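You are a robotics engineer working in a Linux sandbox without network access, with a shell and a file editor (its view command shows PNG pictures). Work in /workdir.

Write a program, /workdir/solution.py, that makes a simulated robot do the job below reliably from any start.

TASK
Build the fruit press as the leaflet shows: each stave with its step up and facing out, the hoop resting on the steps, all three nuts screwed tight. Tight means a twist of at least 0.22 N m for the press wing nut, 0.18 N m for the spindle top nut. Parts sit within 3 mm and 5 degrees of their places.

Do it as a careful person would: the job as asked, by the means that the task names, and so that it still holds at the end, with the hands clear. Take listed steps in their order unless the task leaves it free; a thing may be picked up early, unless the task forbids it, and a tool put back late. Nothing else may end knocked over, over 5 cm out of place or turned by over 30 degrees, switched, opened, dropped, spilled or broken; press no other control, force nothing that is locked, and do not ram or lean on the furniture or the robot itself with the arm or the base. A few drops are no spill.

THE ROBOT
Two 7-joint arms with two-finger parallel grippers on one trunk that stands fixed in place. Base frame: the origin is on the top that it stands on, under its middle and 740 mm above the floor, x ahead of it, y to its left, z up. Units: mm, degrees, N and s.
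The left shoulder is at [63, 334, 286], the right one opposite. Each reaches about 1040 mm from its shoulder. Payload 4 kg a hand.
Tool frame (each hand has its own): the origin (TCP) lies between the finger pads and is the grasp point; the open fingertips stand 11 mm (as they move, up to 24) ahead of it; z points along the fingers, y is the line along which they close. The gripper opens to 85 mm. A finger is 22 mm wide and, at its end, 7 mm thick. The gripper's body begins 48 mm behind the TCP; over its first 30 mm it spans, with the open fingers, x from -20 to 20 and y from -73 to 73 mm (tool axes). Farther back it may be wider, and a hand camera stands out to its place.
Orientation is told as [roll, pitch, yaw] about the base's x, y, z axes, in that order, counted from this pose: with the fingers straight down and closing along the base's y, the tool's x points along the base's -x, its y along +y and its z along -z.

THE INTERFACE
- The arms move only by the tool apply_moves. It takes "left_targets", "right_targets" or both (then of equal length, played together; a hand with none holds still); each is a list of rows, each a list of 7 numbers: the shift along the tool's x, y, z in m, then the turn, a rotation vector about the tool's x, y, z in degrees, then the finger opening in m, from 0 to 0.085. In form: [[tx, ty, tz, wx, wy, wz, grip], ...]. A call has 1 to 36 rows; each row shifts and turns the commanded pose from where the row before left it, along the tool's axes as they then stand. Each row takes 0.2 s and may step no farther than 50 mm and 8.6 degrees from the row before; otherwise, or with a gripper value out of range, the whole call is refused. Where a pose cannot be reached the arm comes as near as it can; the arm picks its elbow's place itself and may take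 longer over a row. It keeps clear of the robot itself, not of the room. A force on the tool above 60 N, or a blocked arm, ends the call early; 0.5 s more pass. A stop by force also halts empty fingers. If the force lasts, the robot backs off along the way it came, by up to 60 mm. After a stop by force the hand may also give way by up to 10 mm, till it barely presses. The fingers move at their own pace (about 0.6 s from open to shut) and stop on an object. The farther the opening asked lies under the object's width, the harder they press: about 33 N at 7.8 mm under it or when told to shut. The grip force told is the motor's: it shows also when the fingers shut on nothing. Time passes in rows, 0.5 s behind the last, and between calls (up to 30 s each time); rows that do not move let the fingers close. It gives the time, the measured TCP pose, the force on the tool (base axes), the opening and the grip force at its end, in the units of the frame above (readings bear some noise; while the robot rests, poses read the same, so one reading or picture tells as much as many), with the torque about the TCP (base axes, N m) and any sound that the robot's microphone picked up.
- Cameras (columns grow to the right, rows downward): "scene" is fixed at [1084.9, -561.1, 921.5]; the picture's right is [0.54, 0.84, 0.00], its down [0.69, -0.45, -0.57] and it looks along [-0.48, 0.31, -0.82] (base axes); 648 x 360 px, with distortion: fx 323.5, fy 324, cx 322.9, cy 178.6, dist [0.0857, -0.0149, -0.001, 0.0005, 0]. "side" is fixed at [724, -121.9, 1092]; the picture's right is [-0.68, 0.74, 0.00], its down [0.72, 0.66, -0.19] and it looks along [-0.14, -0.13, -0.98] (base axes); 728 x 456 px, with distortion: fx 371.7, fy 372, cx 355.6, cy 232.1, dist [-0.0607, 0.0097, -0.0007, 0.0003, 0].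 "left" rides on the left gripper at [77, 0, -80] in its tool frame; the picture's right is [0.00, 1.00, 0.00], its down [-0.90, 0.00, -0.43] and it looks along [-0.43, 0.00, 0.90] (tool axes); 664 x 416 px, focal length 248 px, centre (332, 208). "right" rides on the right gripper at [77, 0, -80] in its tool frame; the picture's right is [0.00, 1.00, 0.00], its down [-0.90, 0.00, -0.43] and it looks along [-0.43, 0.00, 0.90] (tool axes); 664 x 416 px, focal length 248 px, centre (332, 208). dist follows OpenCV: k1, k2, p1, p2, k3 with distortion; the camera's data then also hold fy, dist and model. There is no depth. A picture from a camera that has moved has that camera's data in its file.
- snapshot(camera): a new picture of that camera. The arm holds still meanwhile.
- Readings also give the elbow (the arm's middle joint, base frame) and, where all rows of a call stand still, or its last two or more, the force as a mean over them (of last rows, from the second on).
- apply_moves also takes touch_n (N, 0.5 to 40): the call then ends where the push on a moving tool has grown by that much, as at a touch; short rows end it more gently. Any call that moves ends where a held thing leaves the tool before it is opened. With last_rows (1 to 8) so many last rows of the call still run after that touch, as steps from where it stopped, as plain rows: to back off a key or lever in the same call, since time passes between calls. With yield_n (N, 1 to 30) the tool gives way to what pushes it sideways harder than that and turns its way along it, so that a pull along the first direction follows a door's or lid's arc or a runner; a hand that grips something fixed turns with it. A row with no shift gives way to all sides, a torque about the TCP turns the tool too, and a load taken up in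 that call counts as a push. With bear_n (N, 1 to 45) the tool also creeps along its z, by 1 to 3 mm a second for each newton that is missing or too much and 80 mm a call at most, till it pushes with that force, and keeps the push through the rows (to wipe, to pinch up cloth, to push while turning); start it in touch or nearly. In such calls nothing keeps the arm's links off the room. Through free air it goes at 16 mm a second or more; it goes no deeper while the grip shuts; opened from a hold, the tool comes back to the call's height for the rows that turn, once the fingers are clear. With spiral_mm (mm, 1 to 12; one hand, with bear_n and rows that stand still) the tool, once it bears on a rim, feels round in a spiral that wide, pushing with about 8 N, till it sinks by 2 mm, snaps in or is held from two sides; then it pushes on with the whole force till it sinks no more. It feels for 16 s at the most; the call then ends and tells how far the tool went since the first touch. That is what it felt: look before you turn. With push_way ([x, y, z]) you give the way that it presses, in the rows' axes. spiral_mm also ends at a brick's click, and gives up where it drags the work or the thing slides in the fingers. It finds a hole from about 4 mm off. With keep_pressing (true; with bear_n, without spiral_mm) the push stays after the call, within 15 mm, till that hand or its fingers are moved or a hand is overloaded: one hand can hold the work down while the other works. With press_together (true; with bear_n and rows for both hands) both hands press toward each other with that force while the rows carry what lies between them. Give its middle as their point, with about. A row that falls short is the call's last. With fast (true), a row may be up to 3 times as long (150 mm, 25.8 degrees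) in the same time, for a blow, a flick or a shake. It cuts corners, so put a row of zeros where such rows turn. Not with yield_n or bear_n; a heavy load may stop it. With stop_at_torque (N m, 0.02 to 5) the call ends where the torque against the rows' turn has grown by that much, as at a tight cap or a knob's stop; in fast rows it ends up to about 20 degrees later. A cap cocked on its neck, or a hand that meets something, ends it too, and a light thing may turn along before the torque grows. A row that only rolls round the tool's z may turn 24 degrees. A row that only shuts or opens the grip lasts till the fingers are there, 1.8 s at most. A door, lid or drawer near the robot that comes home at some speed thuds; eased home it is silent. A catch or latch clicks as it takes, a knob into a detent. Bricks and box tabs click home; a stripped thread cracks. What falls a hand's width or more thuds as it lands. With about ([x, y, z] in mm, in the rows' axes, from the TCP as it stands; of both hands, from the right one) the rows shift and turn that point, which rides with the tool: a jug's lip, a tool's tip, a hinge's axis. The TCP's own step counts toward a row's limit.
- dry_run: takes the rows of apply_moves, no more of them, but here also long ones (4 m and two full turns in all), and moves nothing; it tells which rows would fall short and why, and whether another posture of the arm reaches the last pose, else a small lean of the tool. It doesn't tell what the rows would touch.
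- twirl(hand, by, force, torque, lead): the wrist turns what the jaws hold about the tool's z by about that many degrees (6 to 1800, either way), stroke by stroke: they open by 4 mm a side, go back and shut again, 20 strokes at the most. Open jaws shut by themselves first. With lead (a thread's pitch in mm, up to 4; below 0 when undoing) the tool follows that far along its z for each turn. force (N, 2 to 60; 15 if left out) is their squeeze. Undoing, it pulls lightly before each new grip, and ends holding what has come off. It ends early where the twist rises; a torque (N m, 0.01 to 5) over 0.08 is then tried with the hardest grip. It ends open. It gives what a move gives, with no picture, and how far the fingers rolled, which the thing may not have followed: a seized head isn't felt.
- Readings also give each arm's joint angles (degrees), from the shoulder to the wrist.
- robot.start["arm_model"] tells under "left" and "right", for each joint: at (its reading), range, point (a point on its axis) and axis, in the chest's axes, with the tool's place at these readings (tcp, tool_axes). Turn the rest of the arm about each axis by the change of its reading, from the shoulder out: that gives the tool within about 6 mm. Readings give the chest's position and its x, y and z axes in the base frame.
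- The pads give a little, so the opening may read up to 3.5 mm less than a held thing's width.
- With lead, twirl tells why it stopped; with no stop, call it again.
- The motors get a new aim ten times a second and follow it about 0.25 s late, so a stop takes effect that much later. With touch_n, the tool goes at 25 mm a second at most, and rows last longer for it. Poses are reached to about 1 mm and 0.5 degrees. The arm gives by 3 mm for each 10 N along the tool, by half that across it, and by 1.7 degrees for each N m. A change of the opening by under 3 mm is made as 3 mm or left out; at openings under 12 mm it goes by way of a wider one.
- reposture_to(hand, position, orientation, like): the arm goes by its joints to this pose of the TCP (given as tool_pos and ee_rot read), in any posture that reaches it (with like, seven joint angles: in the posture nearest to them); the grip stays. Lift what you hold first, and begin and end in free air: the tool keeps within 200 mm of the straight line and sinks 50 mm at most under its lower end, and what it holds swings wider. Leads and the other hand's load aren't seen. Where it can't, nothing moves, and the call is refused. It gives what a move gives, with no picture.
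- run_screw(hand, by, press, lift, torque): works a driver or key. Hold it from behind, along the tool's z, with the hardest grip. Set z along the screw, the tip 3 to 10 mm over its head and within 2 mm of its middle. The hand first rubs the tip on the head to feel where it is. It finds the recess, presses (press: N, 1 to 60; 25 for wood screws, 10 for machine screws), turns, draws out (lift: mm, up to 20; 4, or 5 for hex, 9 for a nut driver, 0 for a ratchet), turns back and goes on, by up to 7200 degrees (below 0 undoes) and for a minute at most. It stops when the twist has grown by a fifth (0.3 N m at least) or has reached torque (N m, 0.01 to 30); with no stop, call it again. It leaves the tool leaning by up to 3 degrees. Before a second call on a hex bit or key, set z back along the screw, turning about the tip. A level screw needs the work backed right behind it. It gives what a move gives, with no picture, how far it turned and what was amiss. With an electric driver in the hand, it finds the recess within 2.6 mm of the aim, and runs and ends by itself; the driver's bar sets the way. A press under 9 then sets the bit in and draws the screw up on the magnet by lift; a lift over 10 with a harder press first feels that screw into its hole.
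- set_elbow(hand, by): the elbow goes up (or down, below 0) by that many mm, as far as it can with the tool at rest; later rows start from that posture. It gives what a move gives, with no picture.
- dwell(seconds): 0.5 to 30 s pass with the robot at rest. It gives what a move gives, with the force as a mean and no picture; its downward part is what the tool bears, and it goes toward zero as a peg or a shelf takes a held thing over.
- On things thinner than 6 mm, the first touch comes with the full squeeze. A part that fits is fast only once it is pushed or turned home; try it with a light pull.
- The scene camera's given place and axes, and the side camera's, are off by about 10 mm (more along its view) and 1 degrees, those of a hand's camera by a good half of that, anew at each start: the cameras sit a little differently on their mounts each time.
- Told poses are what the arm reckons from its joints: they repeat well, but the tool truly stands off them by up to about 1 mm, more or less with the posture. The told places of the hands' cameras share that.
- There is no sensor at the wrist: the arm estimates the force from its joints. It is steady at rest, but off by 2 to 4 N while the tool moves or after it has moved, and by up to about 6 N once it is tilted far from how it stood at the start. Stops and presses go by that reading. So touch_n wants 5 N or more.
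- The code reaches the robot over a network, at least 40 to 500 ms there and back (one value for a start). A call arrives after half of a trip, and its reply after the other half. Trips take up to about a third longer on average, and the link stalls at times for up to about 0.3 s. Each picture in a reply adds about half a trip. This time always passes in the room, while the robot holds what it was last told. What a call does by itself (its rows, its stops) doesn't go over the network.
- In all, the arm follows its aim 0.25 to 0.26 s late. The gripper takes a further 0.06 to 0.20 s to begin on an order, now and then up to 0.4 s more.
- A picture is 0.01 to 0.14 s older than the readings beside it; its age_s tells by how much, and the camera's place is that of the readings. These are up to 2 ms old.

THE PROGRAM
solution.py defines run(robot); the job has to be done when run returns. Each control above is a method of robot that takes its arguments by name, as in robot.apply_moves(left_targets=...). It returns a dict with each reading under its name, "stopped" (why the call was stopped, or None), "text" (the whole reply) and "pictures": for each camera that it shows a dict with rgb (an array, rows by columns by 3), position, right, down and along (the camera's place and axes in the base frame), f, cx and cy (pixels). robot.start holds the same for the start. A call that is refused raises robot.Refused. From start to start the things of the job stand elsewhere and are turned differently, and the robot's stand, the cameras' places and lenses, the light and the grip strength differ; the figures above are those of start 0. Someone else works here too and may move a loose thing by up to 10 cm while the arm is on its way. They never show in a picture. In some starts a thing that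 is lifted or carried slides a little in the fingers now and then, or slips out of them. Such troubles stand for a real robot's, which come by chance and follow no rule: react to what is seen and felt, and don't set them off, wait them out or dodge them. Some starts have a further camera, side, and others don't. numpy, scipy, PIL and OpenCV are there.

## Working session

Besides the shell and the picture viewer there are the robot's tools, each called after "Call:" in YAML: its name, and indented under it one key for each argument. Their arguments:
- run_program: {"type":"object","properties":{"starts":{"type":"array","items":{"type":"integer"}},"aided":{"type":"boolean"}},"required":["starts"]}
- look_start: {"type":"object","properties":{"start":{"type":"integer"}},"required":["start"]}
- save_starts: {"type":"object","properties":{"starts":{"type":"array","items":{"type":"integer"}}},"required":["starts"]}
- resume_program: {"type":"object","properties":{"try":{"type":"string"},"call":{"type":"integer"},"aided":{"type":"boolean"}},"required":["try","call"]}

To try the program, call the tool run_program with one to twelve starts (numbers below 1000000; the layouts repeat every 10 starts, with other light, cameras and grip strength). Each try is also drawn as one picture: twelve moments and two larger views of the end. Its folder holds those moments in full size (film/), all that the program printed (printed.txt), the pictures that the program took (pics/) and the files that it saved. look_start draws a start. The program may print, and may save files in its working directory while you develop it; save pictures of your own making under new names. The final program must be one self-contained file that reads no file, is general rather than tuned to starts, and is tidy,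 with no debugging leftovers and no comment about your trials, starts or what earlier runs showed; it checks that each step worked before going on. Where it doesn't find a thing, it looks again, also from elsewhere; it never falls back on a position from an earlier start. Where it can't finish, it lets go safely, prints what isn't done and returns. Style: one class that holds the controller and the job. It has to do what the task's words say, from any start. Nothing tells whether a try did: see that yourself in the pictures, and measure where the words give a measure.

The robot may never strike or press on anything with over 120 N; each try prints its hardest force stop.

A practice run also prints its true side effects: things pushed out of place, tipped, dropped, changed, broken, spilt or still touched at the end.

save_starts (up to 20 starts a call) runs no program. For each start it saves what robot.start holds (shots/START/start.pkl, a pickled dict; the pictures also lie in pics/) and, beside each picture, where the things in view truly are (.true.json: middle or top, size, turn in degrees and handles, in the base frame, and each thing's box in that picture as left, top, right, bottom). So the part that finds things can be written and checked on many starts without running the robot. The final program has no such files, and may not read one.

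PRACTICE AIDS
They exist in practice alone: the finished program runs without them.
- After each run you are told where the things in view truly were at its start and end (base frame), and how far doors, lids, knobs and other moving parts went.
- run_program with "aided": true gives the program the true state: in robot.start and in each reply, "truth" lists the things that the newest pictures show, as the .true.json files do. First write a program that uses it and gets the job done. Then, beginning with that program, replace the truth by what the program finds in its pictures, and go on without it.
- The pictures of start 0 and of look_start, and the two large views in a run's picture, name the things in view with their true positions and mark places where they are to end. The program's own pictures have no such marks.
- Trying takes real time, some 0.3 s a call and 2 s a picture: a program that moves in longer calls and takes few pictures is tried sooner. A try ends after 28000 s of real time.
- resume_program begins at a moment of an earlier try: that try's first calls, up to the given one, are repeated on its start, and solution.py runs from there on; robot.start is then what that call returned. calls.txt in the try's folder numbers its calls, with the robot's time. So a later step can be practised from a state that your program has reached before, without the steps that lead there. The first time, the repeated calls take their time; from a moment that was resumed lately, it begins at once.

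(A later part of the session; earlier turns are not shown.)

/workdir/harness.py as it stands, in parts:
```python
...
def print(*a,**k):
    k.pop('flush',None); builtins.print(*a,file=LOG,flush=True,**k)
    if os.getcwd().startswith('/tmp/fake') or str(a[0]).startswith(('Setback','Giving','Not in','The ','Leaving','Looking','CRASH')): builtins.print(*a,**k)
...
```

```bash
cd /workdir && python - <<'E'
s=open('src/e_control.py').read()
print(s[29000:58000])
E
```

```text
 width, opening in {(grip.width, grip.opening) for grip in grips}:
            alike = np.array([(grip.width, grip.opening) == (width, opening) for grip in grips])[which_grip]
            alike = np.nonzero(alike & (scores > -np.inf))[0]
            shut, closing, wide = (hand_balls(gap) for gap in (width, width + 4, opening))
            rising = [(height, wide, 0.5) for height in np.linspace(0, lift, int(lift / 14) + 2)]
            for some in np.array_split(alike, len(alike) // 1500 + 1):
                for height, balls, from_part in [(0, shut, None), (0, closing, -0.3), *rising]:
                    some = some[room[some] > 1.5]
                    raised = lifted(tools[some], height)
                    if balls is not closing:
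                        room[some] = np.minimum(room[some], self.gaps(place_balls(raised, balls), [part], 5))
                    if from_part is not None and height < 60:
                        local = place_balls(inverse(poses)[which_pose[some]] @ raised, balls)
                        room[some[gaps_to(part.shape, np.eye(4), local, 2) < from_part]] = 0
        return np.where(room > 1.5, scores + np.sqrt(np.maximum(room, 0)) * 2 - 4.5, -np.inf).reshape(len(poses), -1)

    def rate_places(self, hand, part, places, usable, lift=LIFT):
        """For each place and usable grip, the best score among the part's twins, and that twin's pose."""
        poses = np.array(places)[:, None] @ part.twins
        scores = np.full((*poses.shape[:2], len(part.grips)), -np.inf)
        grips = [grip for grip, use in zip(part.grips, usable) if use]
        for some in np.array_split(np.arange(len(poses)), min(scores.size // 50000 + 1, len(poses))) if grips else ():
            rated = self.rate_grips(hand, part, poses[some].reshape(-1, 4, 4), grips, lift)
            scores[np.ix_(some, range(len(part.twins)), usable)] = rated.reshape(len(some), len(part.twins), -1)
        scores -= 0 if hand == self.hand else 2.5
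        return Record(scores=scores.max(axis=1), poses=poses[np.arange(len(poses))[:, None], scores.argmax(axis=1)])

    def rate_spots(self, part, points, heights):
        """How far each point lies from the things at these heights, and from where each arm works at ease."""
        balls = np.array([[(x, y, z, 0) for z in heights] for x, y, _ in points])
        spans = np.array([np.linalg.norm(points[:, :2] - arm.points[1, :2], axis=1) for arm in self.arms.values()])
        return self.thing_gaps(balls, [part], 130), np.maximum(np.abs(spans - 480) - 60, 0)

    def spots(self, part):
        """Bare places amid the things on the table, where a part can be set down and gripped anew."""
        outline = np.vstack([(0, 0), self.outline([self.rack, self.mat, self.leaflet], 0)])
        points = grid(450, 20) + self.base.pose[:3, 3]
        points = points[outside(outline, points) < -15]
        room, unease = self.rate_spots(part, points, (4, 60, 120))
        away = np.linalg.norm(points - part.pose[:3, 3], axis=1)
        merit = np.where(room > part.radius + 12, room, -np.inf) - away / 50
        return points[list({int((merit - 0.4 * u).argmax()) for u in (*unease, unease.max(axis=0))})]

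    def stops(self, part):
        """The poses in which the part can be laid by, and what each of them costs."""
        cradles = [self.rack.pose @ T for T in part.cradles]
        cradles = [T for T in cradles if self.gaps(np.array([[(*T[:2, 3], 45, 20)]]), [part, self.rack])[0] > 15]
        places = np.array(cradles + [shift(*spot) @ stand for spot in self.spots(part) for stand in part.stands])
        costs = [angle_between(T[:3, 2], Z) / 8 + (10 if i >= len(cradles) else 0) for i, T in enumerate(places)]
        return places, np.array(costs)

    def plan_rough(self, part):
        """The best move that takes the part, gripped anyhow, out of a tight corner to a bare place."""
        grips, moves = rough_grips(part), [Record(score=-np.inf)]
        lying = shift(*middle_of(part) * (-1, -1, 0)) @ part.pose
        places = np.array([grounded(part.shape, shift(*spot) @ R @ lying, height)
                           for spot in self.spots(part) for R in spun(45) for height in (1, 6)])
        for hand in HANDS if grips else ():
            picks = self.rate_grips(hand, part, part.pose[None], grips, LIFT)[0] - (hand != self.hand)
            best = np.argsort(-picks)[:12]
            scores = picks[best] + self.rate_grips(hand, part, places, [grips[i] for i in best], LIFT) / 4
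            where, g = np.unravel_index(scores.argmax(), scores.shape)
            moves.append(Record(score=scores.max(), hand=hand, grip=grips[best[g]], final=False, source=part.pose,
                                target=places[where]))
        return max(moves, key=lambda move: move.score)

    def plan_push(self, part):
        """The best push that brings the part away from tall things, into reach, and no nearer to the table's edge."""
        middle, skin, moves = middle_of(part), outline_balls(part.shape, 3), [Record(score=-np.inf)]
        top, toward = self.outline([self.stand, *self.fixtures], 0), unit(self.spots(part)[0] - middle)
        for way in map(heading, range(0, 360, 20)):
            poses = np.array([shift(*length * way) @ part.pose for length in np.linspace(0, PUSH, 5)])
            ends = np.array([middle, middle + (PUSH + part.radius / 2) * way])
            gaps = self.gaps(place_balls(lifted(poses, 3), skin), [part])
            room, unease = self.rate_spots(part, ends, (30, 60, 120))
            gain = np.diff(np.minimum(room, 60) - 0.4 * unease.min(axis=0))[0]
            if gain < -5 or gaps.min() < min(gaps[0], 1) - 1 or np.diff(np.maximum(outside(top, ends), -15)) > 0:
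                continue
            grips = push_grips(part, way)
            for hand in HANDS:
                best = [grips[i] for i in np.argsort(-self.rate_grips(hand, part, poses[:1], grips, LIFT)[0])[:60]]
                scores = self.rate_grips(hand, part, poses, best, LIFT).min(axis=0)
                merit = gain / 8 + way @ toward - (hand != self.hand)
                moves.append(Record(score=scores.max() + merit, hand=hand, grip=best[scores.argmax()],
                                    source=part.pose, target=poses[-1]))
        return max(moves, key=lambda move: move.score)

    def plan_proper(self, part):
        """The best move toward the part's seat: straight there, or to a stop on the way for a new grip."""
        def best_move(places, worths, final):
            scores = np.array([picks[hand].scores + places[hand].scores + worths for hand in HANDS])
            h, where, g = np.unravel_index(scores.argmax(), scores.shape)
            return Record(score=scores.max(), hand=HANDS[h], grip=part.grips[g], final=final,
                          source=picks[HANDS[h]].poses[0, g], target=places[HANDS[h]].poses[where, g])

        def usable(rated, worths):
            """For each hand, the best few grips of each kind."""
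            scores = {hand: (rated[hand].scores + worths).max(axis=0) for hand in HANDS}
            few = max(3, 200 // (kinds.max() + 1))
            return {hand: np.array([score > -np.inf and (scores[hand][kinds == kind] > score).sum() < few
                                    for score, kind in zip(scores[hand], kinds)]) for hand in HANDS}

        def rate(places, usable, lift=LIFT):
            return {hand: self.rate_places(hand, part, places, usable[hand], lift) for hand in HANDS}

        ways = np.array([(grip.width, *grip.pose[:3, 2], *grip.pose[:3, 0]) for grip in part.grips]).round(2)
        kinds = np.unique(ways, axis=0, return_inverse=True)[1].ravel()
        finals = dict.fromkeys(HANDS, np.array([grip.final for grip in part.grips]))
        anyhow = dict.fromkeys(HANDS, np.ones(len(part.grips), bool))
        picks = rate([part.pose], anyhow)
        ease = max(picks[hand].scores.max() for hand in HANDS)
        if ease == -np.inf:
            return Record(score=ease)
        seat = lifted(self.base.pose @ part.seat, part.release)
        goals = rate(seat @ spun(30 if part.torque else 180, 180), finals, part.lift)
        move, worths = best_move(goals, 0, True), 0
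        places, costs = self.stops(part) if move.score < -7 else ((), ())
        if len(places):
            stops = rate(places, usable(picks, 0))
            for _ in range(3):
                onward = rate(places, usable(goals, worths))
                worths = np.max([(onward[hand].scores + (goals[hand].scores + worths).max(axis=0)).max(axis=1)
                                 for hand in HANDS], axis=0)[:, None] - costs[:, None]
                move = max(move, best_move(stops, worths, False), key=lambda move: move.score)
                best = np.argsort(-worths[:, 0])[:8]
                if move.score > -np.inf:
                    break
                goals, worths = rate(places[best], anyhow), worths[best]
        return move

    def plan(self, part):
        """A move by a proper grip, or else a makeshift; every third try in vain begins with one of those."""
        if is_round(part) and abs(part.pose[2, 2]) < 0.9:
            part.pose = self.settle(part, frame(part.pose[:3, 3], part.pose[:3, 2], np.cross(Z, part.pose[:3, 2])))
        makeshifts = [self.plan_rough, self.plan_push]
        part.tries += 1
        first = [] if part.tries % 3 else [makeshifts[1 - part.tries % 2]]
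        for planner in dict.fromkeys([*first, self.plan_proper, *makeshifts]):
            move = planner(part)
            if move.score > -np.inf:
                return move
        part.sure, part.leads = False, [part.pose]
        raise LookupError("no grip brings it to its place")

    def deal_staves(self):
        """Give each slot the stave that a hand can best bring to it. Returns them in the order of the slots."""
        def scores(stave, lift):
            finals = np.array([grip.final for grip in stave.grips])
            return [self.rate_places(hand, stave, [stave.pose], finals, lift).scores[0] for hand in HANDS]

        picks, sets, seats = [scores(stave, LIFT) for stave in self.staves], [], self.ring.seat @ SLOTS
        for stave, seat in zip(self.staves, seats):
            stave.pose = self.base.pose @ seat
            sets.append(scores(stave, stave.lift))
        self.set_pose(self.rack, self.rack.pose)
        best = (np.array(sets)[:, None] + np.array(picks)).max(axis=(2, 3))
        staves = [self.staves[i] for i in linear_sum_assignment(np.exp(-np.maximum(best, -30) / 2))[1]]
        for stave, seat in zip(staves, seats):
            stave.seat = seat
        return staves

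    # ------------------------------------------------------------ taking, carrying and setting down

    def grasp(self, at, grip):
        """Go down to this tool pose with open fingers and shut them. Tells whether they hold something."""
        arrived = self.slide(lifted(at, LIFT), at, touch_n=10) or distance(self.aim[:3, 3], at[:3, 3]) < 3
        if arrived and self.squeeze(grip):
            return True
        self.set_fingers(grip.opening)
        self.rise(45)
        return False

    def approach(self, part, move):
        """Bring the hand over the part and see that it lies as it should. Returns the tool pose for the grip."""
        at = move.source @ move.grip.pose
        self.change_to(move.hand)
        self.set_pose(part, move.source)
        self.travel(within_reach(self.arm, lifted(at, 55)[None], NEAREST, FARTHEST)[0], move.grip.opening, then=[at])
        view, earlier, axes = self.look(), part.views, shift(*middle_of(part))
        part.sure, part.views = False, []
        if part.carrier and not self.refit(part.carrier, [view], (3, 3, 0, 0, 0, 1)):
            raise RuntimeError("the rack is not where it was seen")
        if earlier:
            result = fit(part.shape, part.pose, [view, *earlier], (3, 3, 2, 5, 5, 5), others=self.others(part),
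                         axes=axes)
            if result.share > CLEAR:
                part.pose = self.settle(part, result.pose)
                part.sure = angle_between(part.pose[2, :3], move.source[2, :3]) > 6
            if part.sure:
                raise RuntimeError("it leans otherwise than it seemed to")
        spin = 0 if is_round(part) and abs(part.pose[2, 2]) > 0.9 else 3
        if not self.refit(part, [view], (3, 3, 0.2, 1, 1, spin), axes=axes):
            part.leads = [] if part.carrier else [part.pose]
            raise RuntimeError("it is not where it was seen")
        part.leads = [part.pose]
        return part.pose @ move.grip.pose

    def push(self, part, move):
        at, way = self.approach(part, move), (move.target - move.source)[:3, 3]
        if self.slide(lifted(at, LIFT), at, touch_n=8):
            self.slide(shift(*way) @ at, touch_n=10)
            part.pose = shift(*(self.aim - at)[:2, 3]) @ part.pose
            part.leads = [part.pose]
            self.slide(shift(*-3 * unit(way)) @ self.aim)
        self.rise(45)

    def fetch(self, part, move):
        """Take the part and lift it."""
        grip, at = move.grip, self.approach(part, move)
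        if not self.grasp(at, grip):
            raise RuntimeError("the fingers did not get hold of it")
        off = inverse(self.tool()) @ at
        part.in_hand = shift(off[0, 3], 0, off[2, 3]) @ turn(Y, rotation_vector(off)[1]) @ inverse(grip.pose)
        self.held, part.carrier, part.grip, part.source = part, None, grip, part.pose
        if not self.slide(lifted(at, LIFT)):
            raise RuntimeError("it did not come up with the hand")
        self.check_hold(self.look())
        part.tries = 0

    def check_hold(self, view):
        """See how the part lies in the fingers. That it slid has to show clearly, that it swung or twisted more so."""
        if not self.holding():
            raise RuntimeError("it slipped out of the fingers")
        part, tool, gap = self.held, self.tool(), float(self.reading("finger_gap"))
        shifted = 0 if self.gripping(part.grip.width) else part.grip.width - gap
        level = np.cross(Z, tool[:3, 1])
        axes, others = frame(tool[:3, 3], np.cross(level, tool[:3, 1]), level), self.others(part)
        tips = shift(*(fingertip(gap) - 5) * tool[:3, 2]) @ axes
        firm, loose, free = (0.6, 0.4, 1, 0.6, 0.15, 0.5), (0.6, 0.4, 2, 0.7, 2.5, 0.7), (2, 0.6, 2, 3, 2, 2)
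        slides, nudges = (np.array([*product(xs, both_ways(shifted / 2), zs)]) @ axes[:3, :3].T for xs, zs in (
            (both_ways(0, 1), np.arange(-4.5, 30 if shifted else 21, 1.5)), (both_ways(0, 2, 4, 6), (-2, 0, 2, 4))))
        swings = [about(tool[:3, 3], turn(tool[:3, 1], angle)) @ part.pose for angle in range(-24, 25, 3)]
        twists = [tips @ turn(angles) @ inverse(tips) @ part.pose
                  for angles in product(both_ways(0, 3, 7, 12, 18), both_ways(0, 4), both_ways(0, 3, 6))]
        kept = fit(part.shape, part.pose, [view], firm, (5, 3, 2, 1.5), others, axes)
        slid = search(part.shape, [part.pose], slides, [view], 2, firm, others, 1, axes)
        swung = search(part.shape, swings, slides, [view], 2, loose, others, 4, axes)
        twisted = search(part.shape, twists, nudges, [view], 2, free, others, 4, tips)
        merits = [kept.share, slid.share - 0.05, swung.share - 0.15, (twisted.share - 0.17) * (twisted.share > 0.4)]
        best = (kept, slid, swung, twisted)[np.argmax(merits)]
        if best.share > SEEN:
            part.pose, part.in_hand = best.pose, inverse(tool) @ best.pose
        if shifted:
            part.grip = Record(**{**vars(part.grip), "width": gap})
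            if best.share < CLEAR or part.torque:
                raise RuntimeError("it has shifted in the fingers")

    def carry_to(self, pose):
        """The tool pose that brings the held part to this pose."""
        return pose @ inverse(self.held.in_hand)

    def let_go(self, pose, height):
        """Open the fingers and rise, leaving the part at about this pose."""
        part, self.held = self.held, None
        part.pose, part.leads = pose, [pose]
        self.set_fingers(part.grip.opening)
        self.rise(height)

    def set_down(self, target):
        berth = inverse(self.rack.pose) @ target
        self.travel(self.carry_to(lifted(target, LIFT)), then=[self.carry_to(target)])
        view = self.look()
        self.check_hold(view)
        self.refit(self.rack, [view], (1, 1, 0, 0, 0, 0.3))
        target = self.rack.pose @ berth
        self.slide(self.carry_to(lifted(target, 15)), self.carry_to(lifted(target, -3)), touch_n=6)
        self.let_go(target, 40)

    def recover(self, part):
        """After a setback: put back what the fingers still hold or note where it fell, and see what they met."""
        if self.held and self.holding():
            self.rise(LIFT)
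            self.set_down(part.source)
        elif self.held:
            leads = [grounded(part.shape, part.pose, MAT_TOP)]
            if self.misplaced(part)[0] < 20:
                leads = [part.pose, self.base.pose @ part.seat, *leads]
            self.let_go(leads[0], LIFT)
            part.leads = leads
        if self.bumps > self.heeded:
            self.heeded = self.bumps
            self.find_fixtures(self.overview(self.hand) or [self.look()])
            if part.sure and not part.carrier:
                part.sure, part.leads = False, [part.pose]

    # ------------------------------------------------------------ fitting the parts

    def align(self, part):
        """In one picture, see the held part and the press round its seat. Tells whether the press is there."""
        self.take_bearings()
        view = self.look()
        self.check_hold(view)
        if apart(part.in_hand, inverse(part.grip.pose))[1] > 25:
            raise RuntimeError("it has swung too far in the fingers")
        if not self.refit(self.base, [view], (3, 3, 0, 0, 0, 1), (8, 5, 3, 2, 1.5)):
            return False
        spot = lifted(part.seat, part.first_touch)
        near = cropped(self.loaded(self.base), spot[:3, 3], part.radius + 45)
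        result = fit(near, self.base.pose, [view], (1, 1, 0, 0, 0, 0.3), (3, 2, 1.5), self.others(self.base),
                     self.base.pose @ spot)
        if result.share > SEEN:
            self.set_pose(self.base, result.pose)
        return True

    def press(self, goal, height):
        """Lower the held part toward the goal, slowly at this height. Returns how far above the goal it stops."""
        def left():
            return self.held.pose[2, 3] - goal[2, 3]

        above, below, home = (self.carry_to(lifted(goal, z)) for z in (height + 6, height - 5, -2))
        if not self.play([*blend(self.aim, above, 5), *blend(above, below, 2), *blend(below, home, 5)], touch_n=7):
            stop = left()
            nudged = min(stop - 7, height)
            ran = self.slide(self.carry_to(lifted(goal, max(nudged, -2))), speed=10, touch_n=11)
            if ran and nudged > -2 and left() < stop - 2.5:
                self.slide(home, touch_n=11)
        return left()

    def lower(self, berth, height=None):
        """Lower the held part into its seat. Where it lands too high, lift it, look again and aim a little aside."""
        part = self.held
        asides = [0 * X, 0 * X] + [1.2 * r * heading(a + 45 * (r - 1)) for r in (1, 2) for a in range(0, 360, 90 // r)]
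        centre, height, tried = np.zeros(3), height or part.first_touch, 0
        while tried < len(asides):
            swivel = turn(Z, (0, 1, -1)[tried % 3] * (2.5 if part.name == "bar" else 0))
            goal = self.base.pose @ berth @ shift(*centre + asides[tried]) @ swivel
            if self.gaps(place_balls(self.carry_to(goal)[None], hand_balls(part.grip.width)))[0] < -1.5:
                break
            reached = self.press(goal, height)
            if reached < min(4, part.first_touch / 3):
                return True
            if reached > part.first_touch + 1:
                part.in_hand = inverse(self.tool()) @ lifted(part.pose, part.first_touch - reached)
            if reached < height - 4:
                centre, height, tried = centre + asides[tried], reached, 0
            tried += 1
            self.slide(lifted(self.aim, 7), speed=40)
            if not self.align(part):
                break
        return False

    def thread(self, berth):
        """Lower the held ring over the posts. An ear caught on a post's shoulder just tips it, so look for that."""
        def at(height, aside=0 * X):
            return self.carry_to(lifted(self.base.pose @ berth @ shift(*aside), shoulder + height))

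        ring, shoulder = self.held, POST_SHOULDER - PAN_FLOOR
        for aside in (0 * X, 0 * X, 1.2 * Y, -1.2 * Y, 1.2 * X, -1.2 * X):
            self.slide(at(6), touch_n=11)
            if not self.align(ring):
                break
            passed = self.slide(at(3, aside), at(-9, aside), speed=10, touch_n=11)
            self.check_hold(self.look())
            if passed and angle_between(ring.pose[:3, 2], Z) < 2.2:
                return self.lower(berth @ shift(*aside), shoulder - 15)
            self.slide(lifted(self.aim, 24), speed=40)
            self.check_hold(self.look())
        return False

    def land(self, berth):
        """Set the held nut on its stud, rubbing it round on the tip till it drops on."""
        nut, goal, gap = self.held, self.base.pose @ berth, self.reading("finger_gap")
        self.slide(self.carry_to(lifted(goal, nut.first_touch + 4)), speed=60)
        for radius in (1.2, 2.0, 2.8, None):
            self.slide(self.carry_to(goal), touch_n=6, speed=12)
            height = nut.pose[2, 3] - goal[2, 3]
            if abs(self.reading("finger_gap") - gap) > 1.2:
                return False
            if height < nut.first_touch - 5 or not radius:
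                return 2.5 < height < nut.first_touch - 5
            pressed = lifted(self.aim, -1.5)
            rubs = [shift(*radius * min(1, 0.4 + a / 600) * heading(a)) @ pressed for a in range(0, 720, 40)]
            self.play([pressed, *rubs, pressed])

    def first_of_stroke(self, tools):
        """Which of these tool poses leaves the wrist the most room for half a turn."""
        return np.abs(elbow_up(self.arm, np.array(tools) @ turn(Z, 90))[:, 6]).argmin()

    def fit_in(self, part, target):
        """Carry the held part over the press and lower it into its seat, or a nut onto its stud."""
        if part.torque:
            targets = target @ spun(10)
            target = targets[self.first_of_stroke(self.carry_to(targets))]
        berth = inverse(self.base.pose) @ target
        bring_home = self.land if part.torque else self.thread if part is self.ring else self.lower
        for _ in range(3):
            at = self.carry_to(self.base.pose @ berth)
            self.travel(lifted(at, part.lift), then=[at, *stroke(at)] if part.torque else [at])
            if not self.align(part):
                self.survey()
                continue
            self.slide(self.carry_to(lifted(self.base.pose @ berth, part.first_touch + 18)),
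                       self.carry_to(lifted(self.base.pose @ berth, part.first_touch + 8)), speed=80)
            self.align(part)
            if bring_home(berth):
                return self.base.pose @ berth
            if not self.slide(lifted(self.aim, berth[2, 3] + part.lift - part.pose[2, 3]), speed=60):
                break
        raise RuntimeError("it does not go into its place")

    def run_down(self, nut):
        """Turn the nut that the fingers hold by half turns, till it resists. Returns how high it then stands."""
        grip, seat = turning_grip(nut), (self.base.pose @ nut.seat)[:3, 3]
        height = nut.pose[2, 3] - seat[2]
        start = frame(seat + grip.pose[:3, 3], -Z, self.aim[:3, 0])
        for _ in range(int(2 * height / THREAD_PITCH) + 6):
            way = [about(seat, turn(Z, -a)) @ self.aim for a in np.linspace(0, 180, 23)[1:]]
            if not self.play(way, stop_at_torque=0.3) or not self.gripping(grip.width):
                break
            height = max(height - THREAD_PITCH / 2, 0)
            back = [lifted(start, height) @ turn(Z, a) for a in np.linspace(180, 0, 16)]
            way = [self.aim, *blend(self.aim, back[0]), *back[1:], back[-1]]
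            if not self.play(way, [grip.opening] * (len(way) - 1) + [grip.width - 11]) or not self.gripping(grip.width):
                break
        self.set_fingers(grip.opening)
        self.slide(frame(seat + grip.pose[:3, 3] + height * Z, -Z, self.aim[:3, 0]))
        nut.pose = frame(seat + height * Z, Z, self.aim[:3, 1])

    def wedge_tight(self, nut):
        """Shut the fingers aslant on the wings, which turns the nut on, till the arm feels twist enough.

        On a loose nut the fingers push the wings aside and come to rest on the hub; set too steeply, they just grip.
        """
        def gap_and_twist(opening):
            self.set_fingers(opening)
            return self.reading("finger_gap"), self.reading("ft_torque")[2]

        tool = self.aim @ turn(Z, -55)
        for _ in range(7):
            self.take_bearings()
            if not self.slide(tool):
                break
            before = self.reading("ft_torque")[2]
            (gap, twist), (_, after) = gap_and_twist(6), gap_and_twist(turning_grip(nut).opening)
            slant = np.degrees(np.arctan2(gap / 2 - 2.4, 11))
            nut.pose = frame(nut.pose[:3, 3], Z, (tool @ turn(Z, -slant))[:3, 0])
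            if twist - (before + after) / 2 > nut.torque:
                return True
            tool = tool @ turn(Z, np.interp(gap, (17, 20, 25, 38), (20, 8, -9, -18)))
        return False

    def twirl_tight(self, nut):
        for by in (90, 360, 720):
            reply = self.call("twirl", hand=self.hand, by=by, force=30, lead=THREAD_PITCH, torque=nut.torque)
            self.aims[self.hand], self.openings[self.hand] = self.tool(), float(self.reading("finger_gap"))
            if "rose to the torque asked for" in reply["text"] or reply["stopped"]:
                break
        self.set_fingers(turning_grip(nut).opening)
        return "rose to the torque asked for" in reply["text"]

    def screw(self, nut):
        """Run the nut that the fingers hold down its stud, and tighten it."""
        self.held = None
        self.run_down(nut)
        nut.tight = self.twirl_tight(nut) if is_round(nut) else self.wedge_tight(nut)
        nut.sure, nut.leads = nut.tight and not is_round(nut), [nut.pose]
        self.rise(45)

    def take_up_turning(self, nut):
        """Grip a nut that sits on its stud."""
        grip, nut.sure, nut.leads = turning_grip(nut), False, [nut.pose]
        upright = frame((*(self.base.pose @ nut.seat)[:2, 3], nut.pose[2, 3]), Z, nut.pose[:3, 0])
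        tools = upright @ nut.twins @ grip.pose
        at = tools[self.first_of_stroke(tools)]
        self.travel(lifted(at, LIFT), grip.opening, then=[at, *stroke(at)])
        if not self.grasp(at, grip):
            raise RuntimeError("the fingers did not get hold of it")

    def misplaced(self, part):
        """How far the part is from its seat: sideways, upward, and in degrees of tilt."""
        seat = self.base.pose @ part.seat
        off = middle_of(part) - middle_of(part, seat)
        return np.hypot(*off[:2]), off[2], min(angle_between(T[:3, 2], Z) for T in part.pose @ part.twins)

    def advance(self, part):
        """Take the part one move nearer to being in its place."""
        if part.tries % 5 == 4 and part.pose is not None and not part.carrier:
            self.doubt(part)
        if not part.sure:
            self.locate(part)
        aside, above, tilt = self.misplaced(part)
        if max(aside, abs(above)) < 3 and tilt < 5 and part.tight:
            part.carrier = self.base
            self.set_pose(part, min(self.base.pose @ part.seat @ part.twins, key=lambda T: sum(apart(T, part.pose)))
                          if not part.torque else frame((self.base.pose @ part.seat)[:3, 3], Z, part.pose[:3, 0]))
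        elif part.torque and aside < 5 and abs(above) < part.first_touch:
            self.take_up_turning(part)
            self.screw(part)
        else:
            part.tight = not part.torque
            move = self.plan(part)
            dead_ends = self.dead_ends[move.hand]
            dead_ends.append(move.source @ move.grip.pose)
            if not move.grip.width:
                return self.push(part, move)
            self.fetch(part, move)
            dead_ends[-1] = move.target @ move.grip.pose
            if not move.final:
                self.set_down(move.target)
            elif part.torque:
                self.fit_in(part, move.target)
                self.screw(part)
            else:
                self.let_go(lifted(self.fit_in(part, move.target), -part.release), 55)
                part.sure = self.refit(part, [self.look()], (1, 1, 1, 1, 1, 0), least=FOUND)
                part.sure = part.sure and max(np.abs(self.misplaced(part))) < 3
            dead_ends.po
```

```bash
cd /workdir && python - <<'E'
s=open('src/e_control.py').read()
print(s[58000:])
E
cat src/d_arm.py
```

```text
p()

    def install(self, part):
        """Work on the part till it is in its place, or there is no hope of that. Tells which."""
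        self.dead_ends = {hand: [] for hand in HANDS}
        self.bumps = self.heeded = self.searches = 0
        for _ in range(30):
            try:
                self.recover(part)
                self.advance(part)
            except SETBACKS as setback:
                print(f"Setback with the {part.name}: {setback}.")
            if part.carrier is self.base or max(self.bumps, self.searches) > 2:
                break
        return part.carrier is self.base

    # ------------------------------------------------------------ the job

    def clear_away(self):
        """Set down whatever is still held, and take the hand out of the way."""
        if self.held:
            self.slide(grounded(self.held.shape, self.held.pose) @ inverse(self.held.in_hand), touch_n=6)
            self.let_go(self.held.pose, 55)
        self.travel(rest_pose(self.arm))

    def build(self):
        try:
            self.first_survey()
            if not (self.install(self.ring) and all(map(self.install, [*self.deal_staves(), *self.upper_parts]))):
                print("Giving up.")
        except SETBACKS as trouble:
            print(f"Giving up: {trouble}.")
        try:
            self.clear_away()
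        except SETBACKS as trouble:
            print(f"The hand is not back at rest: {trouble}.")
        left = [part.name for part in self.parts if part.carrier is not self.base]
        print(f"Not in place: {', '.join(left)}." if left else "The press is built and its three nuts are tight.")



# ---------------------------------------------------------------- arms and hands

HANDS = ("right", "left")
OTHER = dict(zip(HANDS, HANDS[::-1]))
DOWN = np.diag([-1.0, 1.0, -1.0, 1.0])
CAMERA = frame([77, 0, -80], [-0.43, 0, 0.90], Y)
WIDE = 85.0
ARM_LENGTH, NEAREST, FARTHEST = 1040.0, 258.0, 722.0

# Farther than this from the base, the rack and the mat, unseen things may stand this high.
WORK_RADIUS, UNSEEN_HEIGHT = 500.0, 290.0


def make_arm(start, hand):
    """The arm's joint points, joint axes and tool pose with all joints at zero."""
    model = start["arm_model"][hand]
    chest = frame(start["chest position"], start["chest axes"][2], start["chest axes"][0])
    arm = Record(points=place(chest, model["point"]), axes=unit(model["axis"]) @ chest[:3, :3].T,
                 tool=chest @ frame(model["tcp"], model["tool_axes"][2], model["tool_axes"][0]))
    tools, points, axes = arm_chain(arm, -np.array([model["at"]]))
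    return Record(points=points[0], axes=axes[0], tool=tools[0], limits=np.array(model["range"]),
                  wrist=place(inverse(tools[0]), points[0, 5]))


def arm_chain(arm, postures):
    """Tool poses, joint points and joint axes for rows of joint angles."""
    angles = np.radians(postures)[..., None, None]
    cross = np.cross(np.eye(3), arm.axes[:, None])
    links = np.tile(np.eye(4), (len(postures), 7, 1, 1))
    links[..., :3, :3] += np.sin(angles) * cross + (1 - np.cos(angles)) * (cross @ cross)
    links[..., :3, 3] = arm.points - np.einsum("njab,jb->nja", links[..., :3, :3], arm.points)
    for j in range(1, 7):
        links[:, j] = links[:, j - 1] @ links[:, j]
    points, axes = (np.einsum("njab,jb->nja", links[..., :3, :3], v) for v in (arm.points, arm.axes))
    return links[:, 6] @ arm.tool, points + links[..., :3, 3], axes


def follow(arm, postures, goals, rounds=2):
    """Postures that reach the goals with the least joint motion, as the robot chooses them."""
    for _ in range(rounds):
        tools, points, axes = arm_chain(arm, postures)
        left = goals[:, :3, :3] @ tools[:, :3, :3].transpose(0, 2, 1)
        error = np.c_[(goals - tools)[:, :3, 3] / 1000, (left - left.transpose(0, 2, 1))[:, [2, 0, 1], [1, 2, 0]] / 2]
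        slopes = np.dstack([np.cross(axes, tools[:, None, :3, 3] - points) / 1000, axes])
        normal = slopes.transpose(0, 2, 1) @ slopes + 1e-5 * np.eye(6)
        postures = postures + np.degrees(slopes @ np.linalg.solve(normal, error[..., None]))[..., 0]
    return postures


def track(arm, posture, way):
    postures = []
    for goal in way:
        posture = follow(arm, posture[None], goal[None])[0]
        postures.append(posture)
    return np.array(postures)


def stretch(arm, tools):
    """From the shoulder to the wrist, for each tool pose."""
    return tools[:, :3, :3] @ arm.wrist + tools[:, :3, 3] - arm.points[1]


def elbow_up(arm, tools):
    """The postures that reach these tool poses with the elbow at its highest."""
    def zyz(R):
        return np.degrees(np.c_[np.arctan2(R[:, 1, 2], R[:, 0, 2]), np.arccos(np.clip(R[:, 2, 2], -1, 1)),
                                np.arctan2(R[:, 2, 1], -R[:, 2, 0])])

    upper, fore = distance(arm.points[3], arm.points[1]), distance(arm.points[5], arm.points[3])
    out = stretch(arm, tools)
    span = np.clip(np.linalg.norm(out, axis=1), upper - fore + 1, upper + fore - 1)
    lift = np.degrees(np.arccos((upper ** 2 + span ** 2 - fore ** 2) / (2 * upper * span)))
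    bend = np.degrees(np.arccos((span ** 2 - upper ** 2 - fore ** 2) / (2 * upper * fore)))
    lean = np.degrees(np.arctan2(np.hypot(out[:, 0], out[:, 1]), out[:, 2])) - lift
    slew = np.degrees(np.arctan2(out[:, 1], out[:, 0]))
    forearm = Rotation.from_euler("ZY", np.c_[slew, lean + bend], degrees=True).as_matrix()
    wrist = zyz(forearm.transpose(0, 2, 1) @ tools[:, :3, :3] @ arm.tool[:3, :3].T)
    senses = np.sign(arm.axes.sum(axis=1))
    return follow(arm, np.c_[slew, lean, 0 * slew, bend, wrist] * senses, tools)


def leeway(arm, postures):
    """Degrees that each posture keeps from the joints' ends, from reaching backward and from singular postures."""
    ends = np.minimum(postures - arm.limits[:, 0], arm.limits[:, 1] - postures) * (1, 1, 1, 2, 1, 1.5, 1)
    slew, lean, swivel, elbow, _, wrist, _ = postures.T
    return np.min([ends.min(axis=1), 120 - np.abs(slew), 105 - np.abs(swivel), elbow - 10, wrist - 12,
                   np.hypot(lean, np.abs(swivel) - 90) - 15], axis=0)


def within_reach(arm, tools, nearest, farthest):
    """The poses, slid level toward or away from the shoulder till the arm reaches them."""
    out = stretch(arm, tools)
    flat = np.hypot(out[:, 0], out[:, 1])
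    least, most = (np.sqrt(np.maximum(r ** 2 - out[:, 2] ** 2, 170 ** 2)) for r in (nearest, farthest))
    tools = tools.copy()
    tools[:, :2, 3] += out[:, :2] * (np.clip(flat, least, most) / flat - 1)[:, None]
    return tools


def arm_balls(arm, postures):
    """Balls along the upper arm and the forearm, for each posture."""
    points = arm_chain(arm, postures)[1]
    shares = np.linspace(0.2, 1, 9)[:, None]
    centres = np.hstack([points[:, [a]] + shares * (points[:, [b]] - points[:, [a]]) for a, b in ((1, 3), (3, 5))])
    return np.dstack([centres, np.full(centres.shape[:2], 52.0)])


def fingertip(gap):
    """How far the fingertips stand ahead of the TCP; they swing forward as they shut."""
    return np.sqrt(57.5 ** 2 - (gap / 2 - 5.7) ** 2) - 33


def hand_balls(gap):
    """Balls that fill the gripper, its camera and the wrist, in the tool's frame."""
    def fill(radius, xs, a, b, count):
        return [(x, y, z, radius) for x in xs for y, z in np.linspace(a, b, count)]

    y, tip = gap / 2, fingertip(gap)
    finger = np.array(
        fill(0.5, (-10.5, 0, 10.5), (y + 0.5, tip - 0.5), (y + 6, tip - 0.5), 2)
        + fill(3.25, (-7.75, 0, 7.75), (y + 3.25, tip - 3.25), (y + 3.25, tip - 35), 7)
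        + fill(3.5, (-7.5, 0, 7.5), (y + 7, tip - 9), (y + 10, tip - 35), 5)
        + fill(7, (-7, 7), (y + 12, tip - 40), (y + 25, tip - 51), 3)
        + fill(7, (-5, 5), (y + 25, tip - 51), (55 + gap / 12, -63 - gap / 3.5), 5)
        + fill(6.5, (-13, 0, 13), (y + 7.6, tip - 44.5), (13, -77), 6)
        + fill(10, (-10, 10), (8, -68), (45, -72), 4)
        + fill(22, (-9, 9), (0, -100), (20, -100), 2))
    body = (fill(43, (0,), (0, -128), (0, -310), 7) + fill(43, (45,), (0, -148), (0, -165), 2)
            + fill(26, (50, 83), (0, -104), (0, -104), 1) + fill(20, (-37,), (0, -98), (0, -118), 2))
    return np.vstack([finger, finger * (1, -1, 1, 1), body])


def outline_balls(s, spacing=7.0):
    """Small balls over a shape's corners, edges and rods."""
    rods = [np.linspace(cone[[0, 1, 2, 6]], cone[[3, 4, 5, 7]], 8)[1:-1] for cone in s.cones if cone[6] < 14]
    points = np.vstack([corners(s), s.edges[:, 0]])
    points = points[np.unique(np.round(points / spacing), axis=0, return_index=True)[1]]
    return np.vstack([np.c_[points, np.full(len(points), 1.0)], *rods])


def mask_fingers(view, gap):
    """Mark the pixels of a hand camera's view that its own gripper covers."""
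    balls = hand_balls(gap)
    centres = place(view.told @ inverse(CAMERA), balls[:, :3])
    depths = place(inverse(view.pose), centres)[:, 2]
    for pixel, depth, ball in zip(project(view, centres), depths, balls):
        if ball[3] < 15 and depth > 15:
            cv2.circle(view.free, np.int32(np.round(pixel)), int(view.focal[0] * (ball[3] + 1.8) / depth + 1), 0, -1)


def pad_shape():
    """The edges of the wide open finger pads that the hand's own camera sees, in the tool's frame."""
    inner, near, far, tip, root = 43.05, 10.7, -11.3, 12.1, -25.5
    side = [(near, inner + y, z) for y, z in ((1.5, tip - 3.1), (6.75, tip - 3.1), (6.75, root), (1.5, root))]
    lines = [*zip(side, side[1:] + side[:1]), ((8, inner, tip), (-8.5, inner, tip)),
             ((far, inner, tip - 6), (far, inner, root + 1)), ((far, inner, root), (far, inner + 4, root))]
    edges = np.concatenate([line(a, b, X, X, 1.0)[1:-1] for a, b in lines])
    return shape(np.concatenate([edges, edges * (1, -1, 1)]), solids=box(1, 1, root - 2, root - 1).solids)


def find_mount(view):
    """How a hand camera sits off its told place, judged by where it sees the open fingers."""
    view, pads = altered(view, pose=CAMERA, free=np.ones_like(view.free)), pad_shape()
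    depths = [shift(*depth * CAMERA[:3, 2]) for depth in range(-39, 40, 3)]
    shifts = grid(20, 1.5) @ CAMERA[:3, :3].T
    depth, across = divmod(sweep(pads, depths, shifts, [view], 2).argmax(), len(shifts))
    pose = shift(*shifts[across]) @ depths[depth]
    for reaches in ((5, 3, 2, 1.5), (1.5, 1.2)):
        pose = fit(pads, pose, [view], (3, 3, 3, 1, 1, 1), reaches).pose
    return inverse(CAMERA) @ inverse(pose) @ CAMERA


def middle_pose(poses):
    middle = np.median([(*T[:3, 3], *rotation_vector(T)) for T in poses], axis=0)
    return shift(*middle[:3]) @ turn(middle[3:])


def trim_mount(mount, views, scene):
    """The mount, turned about the finger pads till the views agree with the scene's shape."""
    pads, errors, weights = shift(z=-7), [], []
    for view in views:
        axes = view.told @ inverse(CAMERA) @ pads
        result = fit(scene, np.eye(4), [view], (0, 0, 0, 0.3, 0.3, 0.3), (3, 2, 1.5), axes=axes)
        errors.append(rotation_vector(inverse(axes) @ result.pose @ axes))
        weights.append(result.share * result.count + 1e-6)
    error = about(pads[:3, 3], turn(np.average(errors, axis=0, weights=weights)))
    return inverse(CAMERA) @ inverse(error) @ CAMERA @ mount


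def overview_poses(arm, slew):
    """Tool poses from which the hand's camera sees the table from high above, the inmost two first."""
    side, poses = -np.sign(arm.points[1, 1]), []
    for azimuth, radius, roll, slant in ((55, 480, -70, 0), (55, 470, 80, 0), (25, 560, 0, 20), (-5, 430, 80, 0),
                                         (20, 400, 0, -15), (-5, 450, -70, 0)):
        out = heading(side * (azimuth + slew))
        eye = arm.points[1] * (1, 1, 0) + radius * out + 490 * Z
        poses.append(frame(eye, np.tan(np.radians(slant)) * out - Z, heading(bearing(out) + side * roll - 90)))
    return within_reach(arm, np.array(poses) @ inverse(CAMERA), 300, 700)


def rest_pose(arm):
    azimuth = 35 * np.sign(arm.points[1, 1])
    return shift(*arm.points[1, :2], 400) @ turn(Z, azimuth) @ shift(400) @ turn(Z, 180) @ DOWN


def rest_posture(arm):
    return elbow_up(arm, rest_pose(arm)[None])


def stroke(tool):
    """From this tool pose half a turn to the right, and back to the middle of it."""
    return [tool @ turn(Z, angle) for angle in (90, 180, 90)]
```

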